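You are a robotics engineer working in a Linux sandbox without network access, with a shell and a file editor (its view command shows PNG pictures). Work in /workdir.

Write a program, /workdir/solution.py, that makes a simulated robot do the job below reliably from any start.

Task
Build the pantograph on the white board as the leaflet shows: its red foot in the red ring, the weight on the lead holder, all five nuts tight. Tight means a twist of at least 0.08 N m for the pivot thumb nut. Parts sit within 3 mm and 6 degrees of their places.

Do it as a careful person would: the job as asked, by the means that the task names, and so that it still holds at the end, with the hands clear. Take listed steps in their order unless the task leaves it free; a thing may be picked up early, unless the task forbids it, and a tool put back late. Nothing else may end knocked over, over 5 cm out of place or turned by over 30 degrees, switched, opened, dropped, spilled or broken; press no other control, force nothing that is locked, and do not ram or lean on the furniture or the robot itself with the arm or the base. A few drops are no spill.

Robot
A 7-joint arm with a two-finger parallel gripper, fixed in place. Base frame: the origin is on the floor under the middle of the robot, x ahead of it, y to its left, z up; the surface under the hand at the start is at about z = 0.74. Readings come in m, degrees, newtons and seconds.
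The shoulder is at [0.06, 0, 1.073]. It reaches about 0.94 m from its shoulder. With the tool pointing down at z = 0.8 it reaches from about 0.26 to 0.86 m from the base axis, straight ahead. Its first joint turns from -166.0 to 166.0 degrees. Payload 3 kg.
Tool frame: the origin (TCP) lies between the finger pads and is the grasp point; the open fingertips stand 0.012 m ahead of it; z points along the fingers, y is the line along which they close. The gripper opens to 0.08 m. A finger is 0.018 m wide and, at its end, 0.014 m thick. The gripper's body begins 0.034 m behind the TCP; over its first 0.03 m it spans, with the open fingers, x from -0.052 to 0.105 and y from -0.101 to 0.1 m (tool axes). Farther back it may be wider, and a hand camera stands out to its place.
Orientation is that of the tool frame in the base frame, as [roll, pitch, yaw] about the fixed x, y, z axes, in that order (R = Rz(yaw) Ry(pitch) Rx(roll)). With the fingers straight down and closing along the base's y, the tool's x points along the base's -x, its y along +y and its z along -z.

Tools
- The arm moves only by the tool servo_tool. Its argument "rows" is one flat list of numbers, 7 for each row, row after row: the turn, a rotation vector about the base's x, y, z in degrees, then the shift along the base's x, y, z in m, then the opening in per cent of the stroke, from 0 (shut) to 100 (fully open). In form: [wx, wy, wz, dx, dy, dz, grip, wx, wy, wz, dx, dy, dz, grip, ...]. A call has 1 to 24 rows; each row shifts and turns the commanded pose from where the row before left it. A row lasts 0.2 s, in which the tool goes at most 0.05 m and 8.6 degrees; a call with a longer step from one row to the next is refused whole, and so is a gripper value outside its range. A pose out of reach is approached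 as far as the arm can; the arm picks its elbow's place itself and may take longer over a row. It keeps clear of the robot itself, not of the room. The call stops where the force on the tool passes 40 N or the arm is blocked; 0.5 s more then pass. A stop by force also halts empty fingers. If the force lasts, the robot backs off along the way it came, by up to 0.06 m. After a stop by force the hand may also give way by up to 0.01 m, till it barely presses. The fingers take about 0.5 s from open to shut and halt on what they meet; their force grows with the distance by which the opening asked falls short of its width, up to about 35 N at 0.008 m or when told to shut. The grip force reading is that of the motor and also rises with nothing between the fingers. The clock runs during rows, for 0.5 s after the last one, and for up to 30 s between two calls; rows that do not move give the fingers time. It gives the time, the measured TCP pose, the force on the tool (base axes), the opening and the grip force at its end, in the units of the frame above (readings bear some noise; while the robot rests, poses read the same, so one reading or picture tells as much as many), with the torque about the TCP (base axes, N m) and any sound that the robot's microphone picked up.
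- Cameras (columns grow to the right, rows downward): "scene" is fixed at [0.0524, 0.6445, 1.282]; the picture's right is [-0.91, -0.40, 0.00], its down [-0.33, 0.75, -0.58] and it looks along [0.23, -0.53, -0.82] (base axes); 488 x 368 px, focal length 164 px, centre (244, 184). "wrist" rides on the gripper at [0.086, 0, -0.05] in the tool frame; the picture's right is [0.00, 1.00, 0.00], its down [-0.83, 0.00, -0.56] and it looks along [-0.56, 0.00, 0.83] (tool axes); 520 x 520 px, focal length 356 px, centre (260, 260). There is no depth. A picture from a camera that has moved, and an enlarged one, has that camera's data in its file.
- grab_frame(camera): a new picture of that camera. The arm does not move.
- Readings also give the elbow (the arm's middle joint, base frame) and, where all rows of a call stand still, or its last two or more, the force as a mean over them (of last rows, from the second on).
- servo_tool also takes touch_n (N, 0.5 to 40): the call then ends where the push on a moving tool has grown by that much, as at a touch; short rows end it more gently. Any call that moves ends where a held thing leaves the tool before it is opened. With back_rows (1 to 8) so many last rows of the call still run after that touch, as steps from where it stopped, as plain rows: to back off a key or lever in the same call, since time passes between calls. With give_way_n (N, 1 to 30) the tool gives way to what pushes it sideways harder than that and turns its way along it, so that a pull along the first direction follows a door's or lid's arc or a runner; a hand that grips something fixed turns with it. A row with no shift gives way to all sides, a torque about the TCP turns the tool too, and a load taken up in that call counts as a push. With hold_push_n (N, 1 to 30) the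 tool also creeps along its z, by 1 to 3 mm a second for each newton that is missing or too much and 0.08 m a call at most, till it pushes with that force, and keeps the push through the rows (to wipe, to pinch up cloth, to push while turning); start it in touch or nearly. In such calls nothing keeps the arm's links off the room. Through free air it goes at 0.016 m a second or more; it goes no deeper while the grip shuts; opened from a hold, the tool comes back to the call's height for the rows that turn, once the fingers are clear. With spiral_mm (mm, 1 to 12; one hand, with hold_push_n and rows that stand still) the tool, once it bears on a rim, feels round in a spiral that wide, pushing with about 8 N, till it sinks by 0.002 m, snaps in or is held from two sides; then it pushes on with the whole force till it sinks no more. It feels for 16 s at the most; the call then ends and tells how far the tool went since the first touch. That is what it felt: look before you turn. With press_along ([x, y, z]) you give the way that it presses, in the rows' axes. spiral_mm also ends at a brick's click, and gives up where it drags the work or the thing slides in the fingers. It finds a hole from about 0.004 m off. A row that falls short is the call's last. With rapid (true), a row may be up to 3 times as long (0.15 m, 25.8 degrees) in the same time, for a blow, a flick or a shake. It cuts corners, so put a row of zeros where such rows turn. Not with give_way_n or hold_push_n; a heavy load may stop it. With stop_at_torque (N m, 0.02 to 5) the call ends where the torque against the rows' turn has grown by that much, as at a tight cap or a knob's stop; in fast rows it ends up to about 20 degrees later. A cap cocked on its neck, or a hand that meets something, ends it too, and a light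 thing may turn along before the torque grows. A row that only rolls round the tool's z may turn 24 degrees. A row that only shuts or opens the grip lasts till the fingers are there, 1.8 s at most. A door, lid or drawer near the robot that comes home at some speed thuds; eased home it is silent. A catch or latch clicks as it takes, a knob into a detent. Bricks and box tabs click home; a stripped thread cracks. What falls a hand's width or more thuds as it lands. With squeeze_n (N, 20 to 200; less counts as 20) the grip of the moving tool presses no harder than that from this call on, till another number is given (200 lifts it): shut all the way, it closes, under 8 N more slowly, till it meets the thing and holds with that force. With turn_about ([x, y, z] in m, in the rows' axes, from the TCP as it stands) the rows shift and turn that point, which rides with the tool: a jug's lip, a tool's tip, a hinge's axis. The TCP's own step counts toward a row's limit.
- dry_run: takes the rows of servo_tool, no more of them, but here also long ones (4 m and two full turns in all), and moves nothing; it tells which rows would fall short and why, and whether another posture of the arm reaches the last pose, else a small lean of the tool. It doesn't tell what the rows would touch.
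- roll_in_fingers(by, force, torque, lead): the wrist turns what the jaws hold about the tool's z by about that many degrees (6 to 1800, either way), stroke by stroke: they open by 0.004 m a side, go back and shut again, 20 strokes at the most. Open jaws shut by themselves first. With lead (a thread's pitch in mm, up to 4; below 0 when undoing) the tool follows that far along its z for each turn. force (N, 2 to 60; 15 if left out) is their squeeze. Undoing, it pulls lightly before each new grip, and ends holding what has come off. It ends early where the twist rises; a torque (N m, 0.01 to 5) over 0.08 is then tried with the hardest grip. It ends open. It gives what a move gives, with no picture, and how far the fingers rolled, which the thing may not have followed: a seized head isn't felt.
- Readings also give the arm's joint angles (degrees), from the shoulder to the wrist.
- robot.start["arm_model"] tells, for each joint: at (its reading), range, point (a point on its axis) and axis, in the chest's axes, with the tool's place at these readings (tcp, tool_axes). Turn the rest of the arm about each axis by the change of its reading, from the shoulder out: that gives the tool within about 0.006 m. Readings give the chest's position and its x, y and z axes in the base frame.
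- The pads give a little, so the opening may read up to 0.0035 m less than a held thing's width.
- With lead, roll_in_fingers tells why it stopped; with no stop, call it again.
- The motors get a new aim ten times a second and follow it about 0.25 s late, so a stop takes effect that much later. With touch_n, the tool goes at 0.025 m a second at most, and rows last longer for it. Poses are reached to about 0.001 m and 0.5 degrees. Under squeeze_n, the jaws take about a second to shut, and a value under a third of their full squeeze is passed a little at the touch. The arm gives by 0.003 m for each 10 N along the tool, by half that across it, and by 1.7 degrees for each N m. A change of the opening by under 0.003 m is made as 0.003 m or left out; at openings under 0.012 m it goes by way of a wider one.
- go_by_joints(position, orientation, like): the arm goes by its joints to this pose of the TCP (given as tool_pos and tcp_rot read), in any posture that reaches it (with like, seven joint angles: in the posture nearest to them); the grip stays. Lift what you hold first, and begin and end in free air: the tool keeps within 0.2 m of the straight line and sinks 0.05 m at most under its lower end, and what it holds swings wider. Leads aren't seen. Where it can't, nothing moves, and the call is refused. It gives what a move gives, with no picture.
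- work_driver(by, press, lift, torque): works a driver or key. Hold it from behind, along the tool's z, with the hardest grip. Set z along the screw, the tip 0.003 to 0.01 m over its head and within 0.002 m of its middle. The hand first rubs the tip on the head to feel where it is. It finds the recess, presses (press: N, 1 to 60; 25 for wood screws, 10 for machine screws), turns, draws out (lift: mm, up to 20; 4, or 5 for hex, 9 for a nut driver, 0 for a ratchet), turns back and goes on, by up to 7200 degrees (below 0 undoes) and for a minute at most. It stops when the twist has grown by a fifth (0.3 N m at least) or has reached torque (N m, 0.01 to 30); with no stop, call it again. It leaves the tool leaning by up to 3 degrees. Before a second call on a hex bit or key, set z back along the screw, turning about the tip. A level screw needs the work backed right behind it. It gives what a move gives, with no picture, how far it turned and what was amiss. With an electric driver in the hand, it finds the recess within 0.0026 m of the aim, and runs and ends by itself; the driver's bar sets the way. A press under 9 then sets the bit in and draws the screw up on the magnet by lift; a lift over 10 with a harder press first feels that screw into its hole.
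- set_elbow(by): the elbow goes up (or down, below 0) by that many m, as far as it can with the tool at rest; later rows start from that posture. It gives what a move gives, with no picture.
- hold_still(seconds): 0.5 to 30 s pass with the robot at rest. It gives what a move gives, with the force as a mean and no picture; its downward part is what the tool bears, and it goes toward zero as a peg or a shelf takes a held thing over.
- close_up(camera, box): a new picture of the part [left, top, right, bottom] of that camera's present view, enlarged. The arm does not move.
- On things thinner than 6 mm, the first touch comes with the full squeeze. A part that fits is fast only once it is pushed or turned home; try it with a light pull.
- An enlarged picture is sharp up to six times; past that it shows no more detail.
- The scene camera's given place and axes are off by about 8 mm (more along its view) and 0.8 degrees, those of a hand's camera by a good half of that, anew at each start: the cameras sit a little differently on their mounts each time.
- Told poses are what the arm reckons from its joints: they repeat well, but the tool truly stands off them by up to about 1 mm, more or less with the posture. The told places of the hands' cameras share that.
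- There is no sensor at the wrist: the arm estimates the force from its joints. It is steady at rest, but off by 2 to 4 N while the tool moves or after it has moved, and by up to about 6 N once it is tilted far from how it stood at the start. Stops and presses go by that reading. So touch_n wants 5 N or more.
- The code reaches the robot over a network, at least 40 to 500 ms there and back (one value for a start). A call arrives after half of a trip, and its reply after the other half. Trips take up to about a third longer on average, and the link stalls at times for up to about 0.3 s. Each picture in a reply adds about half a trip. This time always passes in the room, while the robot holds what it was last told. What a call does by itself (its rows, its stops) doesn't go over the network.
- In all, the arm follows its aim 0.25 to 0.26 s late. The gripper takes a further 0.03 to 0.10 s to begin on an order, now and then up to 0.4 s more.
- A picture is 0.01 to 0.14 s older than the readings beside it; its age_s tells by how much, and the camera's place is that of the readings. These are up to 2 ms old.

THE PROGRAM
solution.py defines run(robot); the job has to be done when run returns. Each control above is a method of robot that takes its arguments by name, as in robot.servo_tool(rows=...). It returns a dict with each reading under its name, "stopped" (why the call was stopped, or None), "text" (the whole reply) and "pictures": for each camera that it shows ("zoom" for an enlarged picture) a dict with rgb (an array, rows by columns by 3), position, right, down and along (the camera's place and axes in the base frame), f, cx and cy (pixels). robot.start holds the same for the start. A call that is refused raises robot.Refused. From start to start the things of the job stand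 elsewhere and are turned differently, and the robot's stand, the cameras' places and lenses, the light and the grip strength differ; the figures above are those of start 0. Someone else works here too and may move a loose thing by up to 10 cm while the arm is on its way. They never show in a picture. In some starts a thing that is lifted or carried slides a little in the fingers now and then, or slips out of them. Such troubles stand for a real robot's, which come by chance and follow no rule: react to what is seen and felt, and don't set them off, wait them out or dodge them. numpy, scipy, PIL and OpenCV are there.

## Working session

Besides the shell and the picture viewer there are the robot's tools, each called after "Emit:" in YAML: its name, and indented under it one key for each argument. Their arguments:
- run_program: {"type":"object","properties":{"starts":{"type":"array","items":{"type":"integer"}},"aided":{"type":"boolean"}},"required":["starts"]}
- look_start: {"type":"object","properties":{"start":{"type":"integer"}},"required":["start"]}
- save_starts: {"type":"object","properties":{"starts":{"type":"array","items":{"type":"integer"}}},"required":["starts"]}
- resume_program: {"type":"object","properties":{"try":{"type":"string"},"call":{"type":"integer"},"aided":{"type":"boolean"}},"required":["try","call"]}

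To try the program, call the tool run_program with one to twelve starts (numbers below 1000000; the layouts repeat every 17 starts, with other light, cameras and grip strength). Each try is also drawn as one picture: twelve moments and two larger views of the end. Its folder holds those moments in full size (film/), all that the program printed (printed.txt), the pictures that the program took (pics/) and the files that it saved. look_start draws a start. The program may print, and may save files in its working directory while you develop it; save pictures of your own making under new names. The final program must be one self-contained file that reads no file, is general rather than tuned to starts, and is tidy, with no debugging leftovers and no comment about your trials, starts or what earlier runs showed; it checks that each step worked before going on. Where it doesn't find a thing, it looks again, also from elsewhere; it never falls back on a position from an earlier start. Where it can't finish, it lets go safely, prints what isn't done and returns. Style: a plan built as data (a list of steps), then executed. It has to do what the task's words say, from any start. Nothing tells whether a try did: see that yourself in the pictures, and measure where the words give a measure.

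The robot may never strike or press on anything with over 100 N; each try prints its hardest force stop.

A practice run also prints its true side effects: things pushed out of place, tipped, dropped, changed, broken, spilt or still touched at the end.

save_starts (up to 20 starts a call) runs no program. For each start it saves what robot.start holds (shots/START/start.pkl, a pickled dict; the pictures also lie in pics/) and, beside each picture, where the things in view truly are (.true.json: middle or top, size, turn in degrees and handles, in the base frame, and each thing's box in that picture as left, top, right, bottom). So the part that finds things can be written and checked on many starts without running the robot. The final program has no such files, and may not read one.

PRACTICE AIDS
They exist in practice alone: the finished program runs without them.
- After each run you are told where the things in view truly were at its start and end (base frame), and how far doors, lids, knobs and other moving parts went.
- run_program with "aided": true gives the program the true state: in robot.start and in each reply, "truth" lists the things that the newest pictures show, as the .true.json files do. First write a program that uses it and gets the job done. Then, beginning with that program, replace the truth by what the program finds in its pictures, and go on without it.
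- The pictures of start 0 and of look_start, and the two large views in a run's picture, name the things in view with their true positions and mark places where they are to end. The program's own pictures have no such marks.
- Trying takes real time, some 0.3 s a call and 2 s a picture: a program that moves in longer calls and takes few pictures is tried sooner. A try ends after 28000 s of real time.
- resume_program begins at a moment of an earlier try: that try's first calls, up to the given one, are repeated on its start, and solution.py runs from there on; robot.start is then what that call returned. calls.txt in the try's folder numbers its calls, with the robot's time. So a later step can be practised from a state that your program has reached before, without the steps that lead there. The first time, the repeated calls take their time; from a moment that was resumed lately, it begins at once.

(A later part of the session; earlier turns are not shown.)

```bash
cd /workdir && cat dev/src/h_plan.py
```

```text
# ---------------------------------------------------------------------------------------------
# Choosing where the hand goes
# ---------------------------------------------------------------------------------------------

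FLOOR_GAP = 1.3
LEANS = (0, 12, -12, 22, -20, 32, -27, 42, 50)
LEAN_RANGES = ((-38, 54), (-33, 50), (-28, 46), (-22, 42), (-12, 36))


@dataclass(eq=False)
class Grasp:
    tool: np.ndarray
    opening: float
    width: float           # of what the pads close on
    cost: float
    way_out: tuple = None  # the level shift that takes the part from under the bars


def crowding(arm, tool, opening, obstacles):
    """The cost of a pose: endless where the hand cannot go, small where it has room."""
    if not arm.reaches(tool):
        return np.inf
    free, lean = room(tool, hand_boxes(opening), obstacles), angle_between(tool[:3, 2], -UP)
    if free[:4].min() < 0.4 or free[4:].min() < 3 or (lean > 15 and not comes_down(tool, opening, obstacles)):
        return np.inf
    return (np.exp(-free[:4] / 2.5).sum() + np.exp(-free[4:] / 6).sum() + lean / 60
            + (abs(arm.wrist_turn(tool) - 45) / 150) ** 4)


def comes_down(tool, opening, obstacles):
    """Whether the fingers pass all obstacles on their way down to the pose."""
    return all(room(raised(tool, lift), hand_boxes(opening)[:4], obstacles).min() > 0.4 for lift in (0, 8, 16))


def above_floor(tool, opening):
    """The pose, lifted if the fingertips would not clear the floor."""
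    tips = apply(tool, corners_of(hand_boxes(opening)[:4])).reshape(-1, 3)
    return raised(tool, max(0.0, FLOOR_GAP - (tips[:, 2] - floor_at(tips)).min()))


def round_holds(part, any_way):
    """Where the pads can close on a round part: their line, the point between them, their offset, width and cost."""
    shape, axis = part.shape, part.place[:3, 2]
    level = unit(np.cross(axis, UP if 1 < part.tilt < 179 else (1, 0, 0)))
    waists = [(shape.middle[2], shape.width, 0.0)]
    if shape is HOLDER and any_way:
        waists += [(34, shape.width, 0.3), (18, shape.width, 0.6), (68, 8.0, 0.8)]
    for closing in (turn(angle * axis) @ level for angle in range(0, 360, 15)):
        for height, width, cost in waists * bool(abs(closing[2]) < 0.3):
            yield closing, apply(part.place, (0, 0, height)), 0, width, cost + 3 * abs(closing[2])


def bar_holds(part, any_way):
    """The same for a bar: across its breadth or, to turn or move one that has rolled over, on a pin or on its faces."""
    shape, (length, breadth, axis) = part.shape, part.place[:3, :3].T
    for side in (-1, 1):
        if part.tilt < 40:
            for offset, cost in ((18, 0), (12, 0.2), (24, 0.3), (0, 0.6), (36, 0.8)):
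                point = apply(part.place, (PITCH / 2 + side * offset, 0, BAR_THICK / 2))
                yield side * breadth, point, 0, shape.width, cost
                if abs(breadth[2]) > 0.1:
                    yield side * levelled(np.cross(length, UP)), point, 0, shape.width, cost + 3 * abs(breadth[2])
        elif any_way:
            for x, radius, low, high in (drum for drum in shape.drums if (drum[3] > 0) == (part.tilt < 135)):
                for aside in (0, -3, 3, -6, 6):
                    point = apply(part.place, (x, 0, high - 3.5 if high > 0 else low))
                    yield side * length, point, aside, 2 * radius, abs(x - shape.middle[0]) / 120 + abs(aside) / 12
            for offset in (0, -30, 30) * bool(abs(axis[2]) < 0.6):
                yield side * levelled(axis), part.middle + offset * length + 4 * UP, 0, BAR_THICK, abs(offset) / 100


def grasps(part, leans, any_way=False):
    """The grasps by which the part can be fitted, or any by which it can be moved."""
    shape, outside = part.shape, part.outside
    for closing, point, aside, width, cost in (bar_holds if shape.slabs else round_holds)(part, any_way):
        usual = width == shape.width
        upward = part.place[:3, 2] if shape.slabs and usual else UP
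        down = unit((closing @ upward) * closing - upward)
        for lean in leans:
            along = turn(lean * closing) @ down
            axes = np.array([np.cross(closing, along), closing, along]).T
            overreach = max(0.0, FINGERTIP * np.sin(np.radians(lean)) - 9 * np.cos(np.radians(lean)))
            tool = pose(point + shape.grip * UP - overreach * levelled(along) + aside * levelled(axes[:, 0]), axes)
            for spare, tight in ((13, 0), (7, 0.4)) if usual else ((20, 0), (10, 0.4)):
                lifted = above_floor(tool, width + spare)
                x, _, z = apply(inverse(lifted), point)
                if abs(x) < 8 and z < 11.6 and (usual or comes_down(lifted, width + spare, outside)):
                    yield Grasp(lifted, width + spare, width, cost + tight + 0.15 * (lifted[2, 3] - tool[2, 3]))


def squeezes(bar):
    """Grasps with which the hand could swing a fitted bar, the farther from its pivot the better."""
    for share in (0.75, 0.65, 0.3):
        point = apply(bar.place, (2 * share * bar.shape.middle[0], 0, BAR_THICK / 2 + bar.shape.grip))
        for swing in (0, 180):
            for lean in LEANS[:5]:
                tool = pose(point, hand_rotation(bearing(bar.place[:3, 0]) + swing, lean))
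                yield Grasp(above_floor(tool, 42), 42, bar.shape.width, 3 * (1 - share))


def slides(part, grasp, obstacles):
    """The level shifts along which the part and the closed hand pass all obstacles."""
    outside, others = part.outside, cKDTree(obstacles)
    least = min(2.5, others.query(outside)[0].min() - 1)
    for angle in range(0, 360, 30):
        for shift in np.outer(np.arange(3, 73, 3), towards(heading_of(grasp.tool) + angle)):
            if (others.query(outside + shift)[0].min() < least
                    or room(shifted(grasp.tool, shift + UP), hand_boxes(grasp.width), obstacles).min() < 0.4):
                break
            yield shift


def way_out(part, grasp, bars, obstacles):
    """The least level shift that takes a gripped part from under the bars, or None."""
    outside = part.outside
    if part.shape.slabs or not any(bar.roofs(outside, 0.7) for bar in bars):
        return np.zeros(3)
    return min((shift for shift in slides(part, grasp, obstacles) if not any(bar.roofs(outside + shift, 3) for bar in bars)),
               key=np.linalg.norm, default=None)


def rake(arm, part, obstacles):
    """How the closed fingertips could press on a round part and draw it into the open, or None."""
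    outside, others = part.outside, cKDTree(obstacles[obstacles[:, 2] > part.outside[:, 2].min() + 1, :2])
    freest = outside[others.query(outside[:, :2])[0].argmax()] - part.middle
    options = []
    for distance in np.arange(0, np.linalg.norm(freest[:2]) + 6, 2):
        point = part.middle + distance * levelled(freest)
        point[2] = outside[np.linalg.norm((outside - point)[:, :2], axis=1) < 9, 2].max() + FINGERTIP
        options += [(pose(point, hand_rotation(heading)), distance / 5) for heading in range(0, 360, 10)]
    cost, tool = best_of(arm, options, 0.0, obstacles)
    if tool is None:
        return None
    grasp = Grasp(tool, 0.0, 0.0, cost)
    grasp.way_out = max(slides(part, grasp, obstacles), default=None, key=lambda shift: (
        min(others.query((part.middle + freest / 2 + shift)[:2])[0], 35) - 0.2 * np.linalg.norm(shift)))
    return None if grasp.way_out is None else grasp


def placings(shape, goal, hold):
    """Tool poses that put the held part at the goal, turned any way that its shape allows."""
    if shape.slabs:
        turns = [np.eye(4)] + [flat_pose((PITCH, 0), 0, 180)] * (shape is SHORT_DARK)
    elif angle_between(hold[:3, 2], -UP) > shape.most_lean:
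        turns = []
    else:
        turns = [flat_pose((0, 0), 0, angle) for angle in range(0, 360, 15)]
    return [(goal @ change @ inverse(hold), 0.0) for change in turns]


def free_places(arm, part, obstacles):
    """Spots and bearings for the part's length, with room all round and in easy reach: on the tray, for a bar anywhere."""
    shape = part.shape
    spots = plane_grid((0, 0), (405, 135), 0.0, 15 if shape.slabs else 10).reshape(-1, 3)
    spots = spots[bool(shape.slabs) | (np.abs(spots[:, 0]) > BOARD_HALF[0] + 25)]
    raised_points = cKDTree(obstacles[obstacles[:, 2] > TRAY_Z + 1, :2])
    far = np.linalg.norm(apply(arm.kit, spots)[:, :2] - SHOULDER[:2], axis=1)
    effort = 0.03 * np.linalg.norm(spots - part.middle, axis=1) + 0.4 * np.maximum(far - 640, 420 - far).clip(0)
    places = []
    for yaw in range(0, 180, 30):
        lines = spots[:, None] + np.outer(np.linspace(-0.45, 0.45, 13), shape.size * towards(yaw))
        free = raised_points.query(lines[..., :2])[0].min(1).clip(0, 70)
        merit = free - effort - 2 * np.ptp(floor_at(lines), axis=1)
        places.append((merit.max(), spots[merit.argmax(), :2], yaw))
    best = max(merit for merit, _, _ in places)
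    return [(spot, yaw, (best - merit) / 15) for merit, spot, yaw in places if merit > best - 15]


def set_downs(arm, shape, places, hold):
    """Tool poses that put the held part down in one of the places, and the cost of how each leaves it lying."""
    length, upward = hold[:3, 2 if shape is HOLDER else 0], hold[:3, 2]
    on_edge = abs(upward[1]) > 0.7
    if shape is HOLDER or on_edge:
        upward = np.cross(length, (0, 1, 0)) * -np.sign(length[0])
    level = np.degrees(np.arctan2(upward[0], -upward[2]))
    for lean in {float(np.clip(level, low, high)) for low, high in LEAN_RANGES}:
        for bank in (0, -20, 20) if on_edge else (0,):
            rotation = hand_rotation(0, lean) @ turn([bank, 0, 0])
            lengthwise = bearing(rotation @ length) if shape not in DISCS else 0.0
            for spot, yaw, cost in places:
                for swing in (0, 180):
                    tool = pose(rotation=turn((yaw + swing - lengthwise) * UP) @ rotation)
                    tool = shifted(tool, [*spot, 0] - apply(tool @ hold, shape.middle))
                    tool, axis = raised(tool, under_floor(shape, tool @ hold) + 0.3), (tool @ hold)[:3, 2]
                    tilt = angle_between(axis, UP)
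                    awry = (abs(tilt - 90) / 10 if shape is HOLDER
                            else min(tilt, 20) / 6 + tilt / 25 + 3 * (tilt > 45) + max(0, tilt - 92) / 2)
                    averted = (tilt > 45) * max(0.0, 2 * axis @ towards(arm.outward(spot)) + 0.5)
                    yield above_floor(tool, (BAR_THICK if on_edge else shape.width) + 10), cost + awry + averted


def best_of(arm, options, opening, obstacles):
    """The cost and the pose of the best among pairs of a pose and its own cost."""
    best = (np.inf, None)
    for tool, cost in sorted(options, key=lambda option: option[1]):
        if cost >= best[0]:
            break
        best = min(best, (cost + crowding(arm, tool, opening, obstacles), tool), key=lambda option: option[0])
    return best


def choose_grasp(arm, bench, part, options, endings=None):
    """The grasp that does best, together with one of the endings that it allows if there are any, or None."""
    obstacles, bars = bench.obstacles(part), [other for other in bench.believed(part) if other.shape.slabs]
    takes = [(grasp.cost + crowding(arm, grasp.tool, grasp.opening, obstacles), grasp) for grasp in options]
    best, chosen = np.inf, None
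    for cost, grasp in sorted(takes, key=lambda take: take[0]):
        if cost >= best - 0.3:
            break
        if endings:
            cost += best_of(arm, endings(inverse(grasp.tool) @ part.place), grasp.width + 8, obstacles)[0]
        if cost < best:
            grasp.way_out = way_out(part, grasp, bars, obstacles)
            if grasp.way_out is not None:
                best, chosen = cost, grasp
    return chosen


def centred(shape, hold):
    """The hold once the pads have centred the part; a round part's y axis is laid along their line."""
    across = np.array([0.0, np.sign(hold[1, 1]) if shape.slabs else 1.0, 0.0])
    axis = unit(hold[:3, 2] * [1, 0, 1])
    rotation = np.array([np.cross(across, axis), across, axis]).T
    point = apply(inverse(hold), (0, 0, 0)) * [1, 0, 0] if shape.slabs else np.array(shape.middle, float)
    return squared(shape, pose(apply(hold, point) * [1, 0, 1] - rotation @ point, rotation))


def squared(shape, hold):
    """The hold, with a flat round part that is all but square to the fingers taken as just so."""
    if shape in DISCS and angle_between(hold[:3, 2], -UP) < 3:
        return pose(hold[:3, 3], hand_rotation(0))
    return hold
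```

```bash
cd /workdir && cat dev/src/g_bench.py
```

```text
# ---------------------------------------------------------------------------------------------
# What lies where, and how much room it leaves
# ---------------------------------------------------------------------------------------------

STOCK = {LONG_DARK: 1, LONG_PALE: 1, SHORT_DARK: 1, SHORT_PALE: 1, HOLDER: 1, WEIGHT: 1, WASHER: 4, NUT: 5}
JUST_HANDLED, CONFIRMED, GOOD_FIT = 3.0, 2.0, 0.62
LEAST_SCORE = {"pale": 0.6, "dark": 0.6, "blue": 0.3, "grey": 0.7, "black": 0.7, "brass": 0.5}

# What is fixed to the kit's tray and board: middle, half size and top.
STAND = np.array([-315.0, 110.0])
PEGS = [np.array([-385.0, y]) for y in (-105, -45, 15, 75)]
PEG_SHOULDER = -2.0
STAND_BODY = Shape("stand", (0, 0, 6), drums=((0, 12.5, TRAY_Z, 23),))
FIXTURES = [((-250, -95), (20, 5), -2), ((250, -80), (20, 5), 11), ((250, 75), (20, 5), 11),
            ((315, -25), (20, 5), 2), ((315, -95), (20, 5), 2), ((-201, 0), (6, 18), 0), ((201, 0), (6, 18), 0),
            (STAND, (12, 12), 23), (POST, (9, 9), 8), (POST, (2.5, 2.5), 20), (RING, (8, 8), 4),
            *[(peg, (3, 3), 3) for peg in PEGS]]
WRIST_BOXES = [((-27, -101, -100), (27, 101, -34)), ((-52, -22, -100), (0, 22, -46)),
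               ((0, -25, -100), (98, 25, -48)), ((0, -25, -100), (113, 25, -58)), ((-55, -55, -260), (55, 55, -100))]


def hand_boxes(opening):
    half = opening / 2
    fingers = [((-wide, half + inner, top), (wide, half + outer, tip)) for inner, outer, wide, top, tip in FINGER_BOXES]
    others = [((low[0], -high[1], low[2]), (high[0], -low[1], high[2])) for low, high in fingers]
    return np.array(fingers + others + WRIST_BOXES, float)


def corners_of(boxes):
    picks = np.array([[i, j, k] for i in (0, 1) for j in (0, 1) for k in (0, 1)], bool)
    return np.where(picks, boxes[:, None, 1], boxes[:, None, 0])


def fixed_points():
    points = [box_points((x - a, y - b, TRAY_Z), (x + a, y + b, top), 4.0) for (x, y), (a, b), top in FIXTURES]
    for (a, b), z in ((BOARD_HALF, 0.0), (TRAY_HALF, TRAY_Z)):
        points += [np.linspace((s * a, -b, z), (s * a, b, z), 60) for s in (-1, 1)]
        points += [np.linspace((-a, s * b, z), (a, s * b, z), 150) for s in (-1, 1)]
    return np.concatenate(points)


def room_around(points):
    """Distance to the wall and to the space behind the tray, which is left to the leaflet and whatever lies there."""
    x, y, z = np.moveaxis(points, -1, 0)
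    leaflet = np.max([0.9 * (176 + 0.5 * (z - TABLE_Z) - y), z - 260, x - 290, -380 - x], 0)
    return np.min([leaflet, np.maximum(174 - y, z - 25), x - WALL_X], 0)


def room(frame, boxes, obstacles):
    """For each box that rides on the frame, its distance to the floor or the nearest obstacle."""
    corners = apply(frame, corners_of(boxes))
    free = np.minimum(corners[..., 2] - floor_at(corners), room_around(corners)).min(1)
    local = apply(inverse(frame), obstacles)
    local = local[((local > boxes[:, 0].min(0) - 30) & (local < boxes[:, 1].max(0) + 30)).all(1)]
    outside = np.maximum(np.maximum(boxes[:, None, 0] - local, local - boxes[:, None, 1]), 0)
    return np.minimum(free, np.sqrt((outside ** 2).sum(-1).min(1, initial=900.0)))


@dataclass(eq=False)
class Part:
    shape: Shape
    place: np.ndarray
    score: float = 1.0
    fitted: bool = False

    @property
    def middle(self):
        return apply(self.place, self.shape.middle)

    @property
    def tilt(self):
        return angle_between(self.place[:3, 2], UP)

    @property
    def outside(self):
        return apply(self.place, self.shape.hull())

    def distance(self, other):
        return np.linalg.norm(other.middle - self.middle)

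    def covers(self, point, margin):
        """Whether the point lies over or under the part."""
        return np.linalg.norm(self.outside[:, :2] - point[:2], axis=1).min() < margin

    def roofs(self, points, margin):
        """Whether any of the points lies under this bar."""
        x, y, z = (apply(inverse(self.place), points) - self.shape.middle).T
        return ((abs(x) < self.shape.size / 2 + margin) & (abs(y) < self.shape.width / 2 + margin) & (z < -3)).any()


def strays(shape, place, goal):
    """How far the part's two ends lie from where the goal has them, along the goal's axes."""
    ends = np.outer((0, 2), shape.middle)
    local = apply(inverse(goal) @ place, ends)
    if shape is SHORT_DARK:
        local[:, :2] = local[np.argsort(local[:, 0]), :2]
    return local - ends


def resting_height(shape, xy, margin=4):
    """Height of a round part's underside where it stands upright."""
    on_peg = np.min([np.linalg.norm(xy - peg, axis=-1) for peg in PEGS], 0) < margin
    return np.where(on_peg & (shape is WASHER), PEG_SHOULDER, floor_at(xy))


def under_floor(shape, place):
    """How far the part reaches under the floor."""
    outside = apply(place, shape.hull(8.0))
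    return float((floor_at(outside) - outside[:, 2]).max())


def trust(views, shape, place, tone):
    """The agreement of a loose part, marked down if it lacks its colour, is out of sight or reaches under the floor."""
    colour = colour_at(views, apply(place, shape.core()), shape.colour, tone)
    shown = max(share_shown(view, shape, place) for view in views) if shape.slabs else 1.0
    return (agreement(views, shape, place) * min(1.0, 0.5 + 2.5 * colour) * min(1.0, shown / 0.55)
            - np.clip(0.1 * (under_floor(shape, place) - 1.5), 0, 0.25))


def marks_seen(views, shape, place, tone):
    return sum(colour_at(views, apply(place, ring(x, radius, z)), colour, tone)
               for x, radius, z, colour in shape.marks) / max(len(shape.marks), 1)


def attitude(yaw, pitch, roll):
    return turn(yaw * UP) @ turn([0, pitch, 0]) @ turn([roll, 0, 0])


def settled(shape, middle, yaw, roll):
    """The pose in which a bar of this bearing and roll rests on the floor there."""
    poses = [posed(shape, middle, attitude(yaw, pitch, roll)) for pitch in np.arange(-8, 8.1, 0.5)]
    return min((raised(place, under_floor(shape, place)) for place in poses), key=lambda p: apply(p, shape.middle)[2])


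def bar_postures(shape, middle, yaw):
    """How a bar may lie, likeliest first: poses, their range across and along the line of sight, doubt about roll."""
    def raised_up(rolls, pitches):
        return [posed(shape, middle, attitude(yaw, pitch, roll)) for roll in rolls for pitch in pitches]

    yield raised_up((0,), (-4, 0, 4)), 5, 22, 1
    yield [settled(shape, middle, yaw + swing, roll) for roll in (90, 117, -117) for swing in (-1.5, 0, 1.5)], 12, 4, 4
    yield raised_up((-20, 0, 20), range(-21, 22, 3)), 5, 40, 10
    yield raised_up((-72, -45, 45, 72, 90), range(-12, 13, 3)), 5, 40, 10


def fit_bar(views, shape, middle, yaw, tone, stages=4):
    """The pose of a bar that lies about there, level, on its side or aslant, and how far it is to be trusted."""
    judge, fits = partial(trust, tone=tone), []
    for _, (guesses, across, along, free) in zip(range(stages), bar_postures(shape, middle, yaw)):
        doubt = [8, 8, 8, free, 3, 3]
        first = locate(views, shape, guesses, across, along, doubt, 2.0, min(len(guesses), 6), judge)[0]
        for flip in ((0, 0, 0), (0, 0, 180), (180, 0, 0), (0, 180, 0)):
            place = moved(first, np.array(shape.middle), np.r_[0, 0, 0, flip])
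            if place[2, 2] < {SHORT_DARK: 0, LONG_DARK: -1.1}.get(shape, -0.7):
                continue
            offsets = np.outer(np.arange(-60.0, 60.1), place[:3, 0])
            scores = sum(edge_scores(view, shape, place, offsets, 1.0) for view in views)
            for _, _, index in peaks(scores[None] + 1.0, 0.0, 4, 2):
                there = refine(views, shape, shifted(place, offsets[index]), doubt, (2.5, 1.6, 1.0, 0.6, 0.4))
                score = judge(views, shape, there)
                fits.append((score + 0.5 * marks_seen(views, shape, there, tone) - 0.004 * free, score, there))
        _, score, place = max(fits, key=lambda fit: fit[0])
        if score > GOOD_FIT:
            break
    return place, score


def fit_lying_holder(views, middle, tone):
    """Fits of the holder along whatever is broad and blue about there: flat on the floor, and propped up."""
    grid = plane_grid(middle, (70, 70), floor_at(middle) + HOLDER.width / 2, 1.0)
    likes = [likeness(sample(view.log, view.project(grid)), "blue", tone) * view.sees(grid) for view in views]
    blue = max((grid[cv2.morphologyEx(like, cv2.MORPH_OPEN, np.ones((4, 4))) > 0.3] for like in likes), key=len)
    if len(blue) < 80:
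        return []
    centre, along = np.median(blue, axis=0), np.linalg.eigh(np.cov(blue.T))[1][:, -1]

    def guesses(swings, slopes):
        for side in (-1, 1):
            low, high = np.percentile((blue - centre) @ along * side, (2, 98))
            for axis in (turn(swing * UP) @ unit(side * along + slope * UP) for swing in swings for slope in slopes):
                yield from (pose(centre + shift * axis, upright(axis)) for shift in (low - 10, high - 72))

    def judge(views, shape, place):
        return 0.9 * trust(views, shape, place, tone) + 0.3 * marks_seen(views, shape, place, tone)

    flat = [best_shift(views, HOLDER, guess, lattice((5, 5, 0), 1.0), 1.0) for guess in guesses(range(-12, 13, 3), (0,))]
    place, fit = best_fit(views, HOLDER, flat, [0.7, 0.7, 2, 1.5, 1.5, 1], 1.0, 12, judge=judge)
    propped = locate(views, HOLDER, list(guesses((-6, 0, 6), (-0.3, -0.15, 0.15, 0.3))), 8, 20, [5, 5, 5, 10, 10, 1],
                     1.0, 6, judge)
    return [(fit, place), (propped[1] - 0.08, propped[0])]


def fit_round(views, shape, guess, tone):
    """The pose of a round part that lies about there, any way up, and how far it is to be trusted."""
    middle, judge = apply(guess, shape.middle), partial(trust, tone=tone)
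    fits = fit_lying_holder(views, middle, tone) if shape is HOLDER and np.linalg.norm(middle[:2] - STAND) > 10 else []

    def pointing(axes):
        return [posed(shape, middle, upright(axis)) for axis in axes]

    slanting = pointing(axis for axis in all_directions(150) if shape in (NUT, HOLDER) or axis[2] > -0.1)
    for guesses, along, free in ((pointing([UP]), 30, 5), (pointing([-UP] * (shape is NUT)), 30, 5), (slanting, 36, 20)):
        if guesses and (len(guesses) == 1 or max(fit for fit, _ in fits) < 0.75):
            place, fit = locate(views, shape, guesses, 8, along, [5, 5, 5, free, free, 1], 1.0, 6, judge)
            fits.append((fit - 0.06 * (free > 10), place))
    fit, place = max(fits, key=lambda entry: entry[0])
    middle, axis = apply(place, shape.middle), place[:3, 2]
    if shape in (WASHER, WEIGHT) and axis[2] < 0:
        axis = -axis
    if abs(axis[2]) > np.cos(np.radians(12)) and shape is not HOLDER:
        axis = np.sign(axis[2]) * UP
    place = posed(shape, middle, upright(axis))
    rest = resting_height(shape, middle[:2])
    if axis[2] == 1 and abs(place[2, 3] - rest) < 3:
        place = refine(views, shape, flat_pose(middle, rest), [2, 2, 0.01, 0.01, 0.01, 0.01])
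    return place, fit


class Bench:
    """The parts as last seen. Not all that was taken for a loose part is one."""

    def __init__(self):
        self.parts, self.dismissed, self.tone, self.fixed = [], [], None, fixed_points()

    def loose(self, shape):
        return [part for part in self.parts if part.shape is shape and not part.fitted]

    def merit(self, part):
        return part.score - sum(other.shape is part.shape and part.distance(other) < 15 for other in self.dismissed)

    def believed(self, without=None):
        """The fitted parts and, of each shape, as many of the likeliest loose ones as the kit holds."""
        ranked = sorted(self.parts, key=lambda p: (p is not without, not p.fitted, -self.merit(p)))
        return [p for shape, count in STOCK.items() for p in [p for p in ranked if p.shape is shape][:count]
                if p is not without]

    def dismiss(self, part):
        self.parts = [other for other in self.parts if other is not part]
        self.dismissed.append(part)

    def is_double(self, part):
        """Whether what was taken for a loose part is one that has been fitted."""
        return any(other.fitted and other.shape is part.shape and part.distance(other) < 6 for other in self.parts)

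    def confirm(self, part):
        """Notes the part as certain, and drops what was taken for another in the same place."""
        def rival(other):
            if part.shape.slabs or other.shape.slabs:
                return other.shape is part.shape
            return np.linalg.norm((other.middle - part.middle)[:2]) < 12

        part.score = CONFIRMED
        self.parts = [other for other in self.parts if other.fitted or not rival(other)] + [part]

    def obstacles(self, without=None):
        return np.concatenate([self.fixed] + [part.outside for part in self.believed(without)])

    def in_front_of(self, part):
        """The shapes and poses of what may hide some of this part."""
        things = [p for p in self.believed(part) if p.fitted or p.shape.slabs or p.shape is HOLDER]
        return [(p.shape, p.place) for p in things + [Part(STAND_BODY, flat_pose(STAND, 0))] if part.distance(p) < 250]

    def explained(self, views, shape, score, middle, yaw):
        """Whether something known accounts for what was spotted there."""
        if shape.slabs:
            line = middle + np.outer(np.arange(-shape.middle[0], shape.middle[0] + 1, 15), towards(yaw))
            return any(sum(p.covers(point, 5) for point in line) > 5
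                       for p in self.believed() if p.shape.slabs and p.shape.colour == shape.colour)
        known = [(p.shape, p.place) for p in self.parts
                 if not p.shape.slabs and (p.fitted or p.shape is shape or p.score > score + 0.3)]
        known += [(SLEEVE, p.place @ pose((2 * PITCH, 0, -19))) for p in self.believed() if p.shape is LONG_DARK]
        eye = max((view.eye for view in views), key=lambda eye: unit(eye - middle)[2])
        return room_around(middle) < -5 or any(
            other.hides(apply(inverse(place), eye), apply(inverse(place), [middle + 0.1 * (middle - eye)]), -1.0)[0]
            for other, place in known + [(POST_SEAT, flat_pose(POST, 0))])

    def note_bar(self, views, shape):
        """Notes the bar where it fits the views best. It is taken to lie aslant only if it fits nowhere level."""
        spots = [(middle - BAR_THICK / 2 * UP, yaw) for score, middle, yaw in spot_bar(views, shape, self.tone)
                 if score > LEAST_SCORE[shape.colour] and not self.explained(views, shape, score, middle, yaw)]
        best = Part(shape, None, 0.45)
        for stages in (1, 4):
            for middle, yaw in spots[:4]:
                if best.score < GOOD_FIT:
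                    best = max(best, Part(shape, *fit_bar(views, shape, middle, yaw, self.tone, stages)),
                               key=lambda part: part.score)
        if best.place is not None:
            self.parts.append(best)

    def take_stock(self, views, shapes=tuple(STOCK)):
        """Forgets the loose parts of these shapes that the views should show, and notes those that they do."""
        self.parts = [p for p in self.parts if p.fitted or p.shape not in shapes
                      or not any(view.sees(apply(p.place, p.shape.hull(20.0)), 12).all() for view in views)]
        shapes = [s for s in shapes if sum(p.fitted and p.shape is s for p in self.parts) < STOCK[s]]
        for shape in (s for s in shapes if s.slabs):
            self.note_bar(views, shape)
        spotted = [(*spot, shape) for shape in shapes if not shape.slabs for spot in spot_round(views, shape, self.tone)]
        if HOLDER in shapes:
            spotted.append((LEAST_SCORE["blue"], np.array([*STAND, TRAY_Z + HOLDER.top]), 0.0, HOLDER))
        for score, middle, yaw, shape in sorted(spotted, key=lambda spot: -spot[0]):
            if score >= LEAST_SCORE[shape.colour] and not self.explained(views, shape, score, middle, yaw):
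                self.parts.append(Part(shape, flat_pose(middle, resting_height(shape, middle[:2])), score))
```

```bash
cd /workdir && cat dev/debug.py; cat dev/mkdrop.py; cat dev/build.py; cat tmp/g2.py
```

```text
import pickle, os, copy
_log = open('trace.txt', 'w', buffering=1) if __name__ != 'lib' else None
_spy = dict(truth=[], worker=None, n=0, calls=0)
np.set_printoptions(suppress=True, linewidth=200)
def trace(control, arguments, reply):
    a = {k: (len(v) // 7 if k == 'rows' else v) for k, v in arguments.items()}
    extra = [l for l in reply['text'].splitlines() if not l.startswith(('t:', 'tool_pos', 'tcp_rot', 'wrist_force', 'ft_torque', 'gripper_width', 'grasp_force', 'joint angles', 'elbow', 'joints allow', 'chest', 'mean force'))]
    w = _spy['worker']
    p = (inverse(w.arm.kit) @ w.arm.measured) if w else tool_pose(reply)
    print('   #', _spy['calls'], reply['t'], control, a, p[:3, 3].round(1), 'h%.1f l%.1f' % (heading_of(p), angle_between(p[:3, 2], -UP)), 'F', reply['wrist_force'], 'T', reply['ft_torque'], 'w', reply['gripper_width'], reply['grasp_force'], 'q', *[round(reply['joint angles'][k]) for k in (0, 2, 6)], ' | '.join(extra), file=_log, flush=True)
def overlay(view, items, gamma=0.75):
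    im = (255 * (view.rgb / 255.) ** gamma).astype('u1')
    for shape, place in items:
        for p in view.project(visible_edges(view, shape, place)[1]):
            cv2.circle(im, (int(p[0] * 16), int(p[1] * 16)), 20, (0, 255, 255), -1, cv2.LINE_AA, 4)
    return im
def spy(robot, worker):
    _spy['worker'] = worker
    for nm in ('grab_frame', 'close_up', 'servo_tool', 'roll_in_fingers', 'hold_still', 'dry_run', 'go_by_joints', 'set_elbow'):
        def wrapf(f):
            def g(**kw):
                _spy['calls'] += 1
                r = f(**kw)
                if r.get('truth'): _spy['truth'] = r['truth']
                return r
            return g
        setattr(robot, nm, wrapf(getattr(robot, nm)))
_names = {'long pale bar': 'long pale bar', 'short pale bar': 'short pale bar', 'long dark bar': 'long dark bar', 'short dark bar': 'short dark bar', 'washer': 'nylon washer', 'nut': 'pivot thumb nut', 'weight': 'ring weight', 'lead holder': 'lead holder'}
_centres = {'long pale bar': (120, 0, 7.5), 'short pale bar': (60, 0, 7.5), 'long dark bar': (121, 0, -0.5), 'short dark bar': (60, 0, 3.5), 'washer': (0, 0, 2), 'nut': (0, 0, 6), 'weight': (0, 0, 6), 'lead holder': (0, 0, 40)}
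def _truth(shape, place):
    w = _spy['worker']
    if shape.name not in _names or not w: return ''
    c = apply(place, _centres[shape.name])
    ts = [(apply(inverse(w.arm.kit), 1000 * np.array(t['centre'])), t) for t in _spy['truth'] if t['name'] == _names[shape.name]]
    if not ts: return ''
    p, t = min(ts, key=lambda e: np.linalg.norm(e[0] - c))
    return ' ERR %s' % (c - p).round(1) + (' yaw %.2f' % wrap(2 * (bearing(place[:3, 0]) + bearing(w.arm.kit[:3, 0]) - t['yaw'])) .__truediv__(2) if shape.slabs else '') + ' tilt %s' % t.get('tilt') + (' turn %s' % t.get('yaw') if shape is NUT else '')
def report(tag, part, fit, views, before=None):
    _spy['n'] += 1
    s = '%03d %s %s fit %.2f at %s yaw %.2f tilt %.1f' % (_spy['n'], tag, part.shape.name, fit, part.place[:3, 3].round(1), bearing(part.place[:3, 0]), part.tilt)
    if before is not None:
        d = inverse(before) @ part.place; m = np.array(part.shape.middle, float)
        s += ' d %s %s' % ((apply(d, m) - m).round(2), turn_of(d[:3, :3]).round(2))
    print(s + _truth(part.shape, part.place), file=_log)
    cv2.imwrite('o%03d.jpg' % _spy['n'], np.hstack([cv2.resize(overlay(v, [(part.shape, part.place)]), (520, 520)) for v in views])[..., ::-1])
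    keep = []
    for v in views:
        keep.append(dict(rgb=cv2.imencode('.png', v.rgb)[1], f=v.focal, c=v.centre, camera=v.camera, tool=v.tool, opening=v.opening, blockers=[(a.name, b) for a, b in v.blockers]))
    pickle.dump(dict(tag=tag, shape=part.shape.name, place=part.place, before=before, fit=fit, views=keep, truth=_spy['truth'], kit=_spy['worker'].arm.kit, tone=_spy['worker'].bench.tone), open('r%03d.pkl' % _spy['n'], 'wb'))
def report_hover(w, goal):
    d = inverse(goal) @ w.arm.tool @ w.hold
    print('hover miss', d[:3, 3].round(2), turn_of(d[:3, :3]).round(2), file=_log)
def state_of(w):
    a = {k: v for k, v in w.arm.__dict__.items() if k not in ('robot', 'reply')}
    return dict(arm=a, parts=[(p.shape.name, p.place, p.score, p.fitted) for p in w.bench.parts], tone=w.bench.tone, held=w.bench.parts.index(w.held) if w.held else None, hold=w.hold, calls=_spy['calls'])
def restore(robot, state):
    shapes = {s.name: s for s in STOCK}
    if 'wrist' not in robot.start.get('pictures', {}):
        robot.start['pictures'] = robot.grab_frame(camera='wrist')['pictures']
    w = Builder(robot); spy(robot, w)
    w.arm.__dict__.update(state['arm']); _spy['calls'] = state['calls']
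    w.bench.parts = [Part(shapes[n], p, s, f) for n, p, s, f in state['parts']]; w.bench.tone = state['tone']
    if state['held'] is not None: w.held, w.hold = w.bench.parts[state['held']], state['hold']
    return w
def report_tight(w, nut):
    w.arm.photo(nut.middle, 20)
    print('TIGHT' + _truth(NUT, nut.place), file=_log)
"""usage: mkdrop.py 51:LP1,SD1 58:W1,W3,N2,H1,G1 ...  -> tmp/x_drop.py (practice-only fault injection)"""
import sys, pickle
cfg = {}
for a in sys.argv[1:]:
    s, items = a.split(':')
    f = pickle.load(open(f'/workdir/shots/{s}/start.pkl', 'rb'))['tool_pos']
    cfg[tuple(f)] = (int(s), [i for i in items.split(',') if i])
open('/workdir/tmp/x_drop.py', 'w').write('_CFG = %r\n' % cfg + '''
_code = {LONG_PALE: 'LP', SHORT_PALE: 'SP', LONG_DARK: 'LD', SHORT_DARK: 'SD', WASHER: 'W', NUT: 'N', HOLDER: 'H', WEIGHT: 'G'}
_drop = dict(rows=None, takes=Counter(), rng=None)
_take = Handler.take
def _take2(self, part, grasp):
    seed, items = _CFG[min(_CFG, key=lambda k: np.linalg.norm(np.subtract(k, self.arm.robot.start['tool_pos'])))]
    _drop['rng'] = _drop['rng'] or np.random.default_rng(seed)
    _drop['takes'][part.shape] += 1
    _drop['rows'] = int(_drop['rng'].integers(2, 20)) if _code[part.shape] + str(_drop['takes'][part.shape]) in items else None
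    return _take(self, part, grasp)
Handler.take = _take2
_follow = Arm.follow
def _follow2(self, poses, **options):
    w = _spy['worker']
    if _drop['rows'] is not None and w.held and self.opening == 0 and not options:
        k = _drop['rows']
        if k < len(poses):
            _drop['rows'] = None
            k = min(k, 20)
            rows, way = [], [self.commanded] + [self.kit @ t for t in poses[:k + 2]]
            for i, (shift, twist) in enumerate(map(gap, way, way[1:])):
                rows += [*twist, *shift / 1000, 0.0 if i < k else (w.held_width + 8) / 0.8]
            self.call("servo_tool", rows=[float(v) for v in rows])
            self.commanded = self.measured.copy()
            _follow(self, [self.aim])
            print('FORCED DROP', w.held.shape.name, self.tool[:3, 3].round(), file=_log); print('forced drop', w.held.shape.name, self.tool[:3, 3].round())
            return 'the held thing left the tool'
        _drop['rows'] -= len(poses)
    return _follow(self, poses, **options)
Arm.follow = _follow2
''')

import sys, glob, re
final = '--final' in sys.argv
extra = [a for a in sys.argv[1:] if not a.startswith('--')]
s = ''.join(open(f).read() for f in sorted(glob.glob('/workdir/dev/src/*.py')))
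if final:
    s = ''.join(l for l in s.splitlines(True) if not l.rstrip().endswith('#DBG')).rstrip() + '\n'
else:
    s += '\n\n' + open('/workdir/dev/debug.py').read()
    for e in extra: s += '\n\n' + open(e).read()
open('/workdir/dev/lib.py' if '--lib' in sys.argv else '/workdir/solution.py', 'w').write(s)
import sys; sys.path.insert(0,'tmp')
from g1 import *
# random rolled-over bars in recorded scenes
rng=np.random.default_rng(int(sys.argv[1]))
for st,shape,tagstep in (('55',LONG_PALE,0),('56',SHORT_PALE,1),('57',LONG_DARK,6),('56',SHORT_DARK,7),('58',SHORT_PALE,1),('55',LONG_DARK,6)):
    D=load(34+int(st)%17)
    class Rb: start=pickle.load(open(f'shots/{st}/start.pkl','rb'))
    arm=Arm(Rb); arm.kit=D['kit']; b=Bench(); inv={v:k for k,v in lib._names.items()}
    plan_=make_plan(); done=plan_[:tagstep]
    b.parts=[Part(s.shape,s.goal(),1,True) for s in done]
    for t in D['truth']:
        if t['name'] in inv:
            s=SH[inv[t['name']]]
            if s is shape or any(d.shape is s for d in done): continue
            rot=turn(t['a']*UP); b.parts.append(Part(s,pose(t['p']-rot@np.array(lib._centres[s.name],float),rot)))
    obst=cKDTree(b.obstacles()[b.obstacles()[:,2]>floor_at(b.obstacles())+1])
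    for k in range(3):
        while True:
            roll=rng.choice([90,-90]+([117,-117] if 'pale' in shape.name else [72,180] if shape is LONG_DARK else []))
            part=Part(shape,settled(shape,np.r_[rng.uniform(-330,100) if 'pale' in shape.name else rng.uniform(50,330),rng.uniform(-100,90),0],rng.uniform(0,360),roll))
            if obst.query(part.outside)[0].min()>4 and part.outside[:,1].max()<165: break
        print(shape.name,part.middle,'yaw',round(bearing(part.place[:3,0])),'roll',roll); plan(arm,b,part,plan_[tagstep]); sys.stdout.flush()
```

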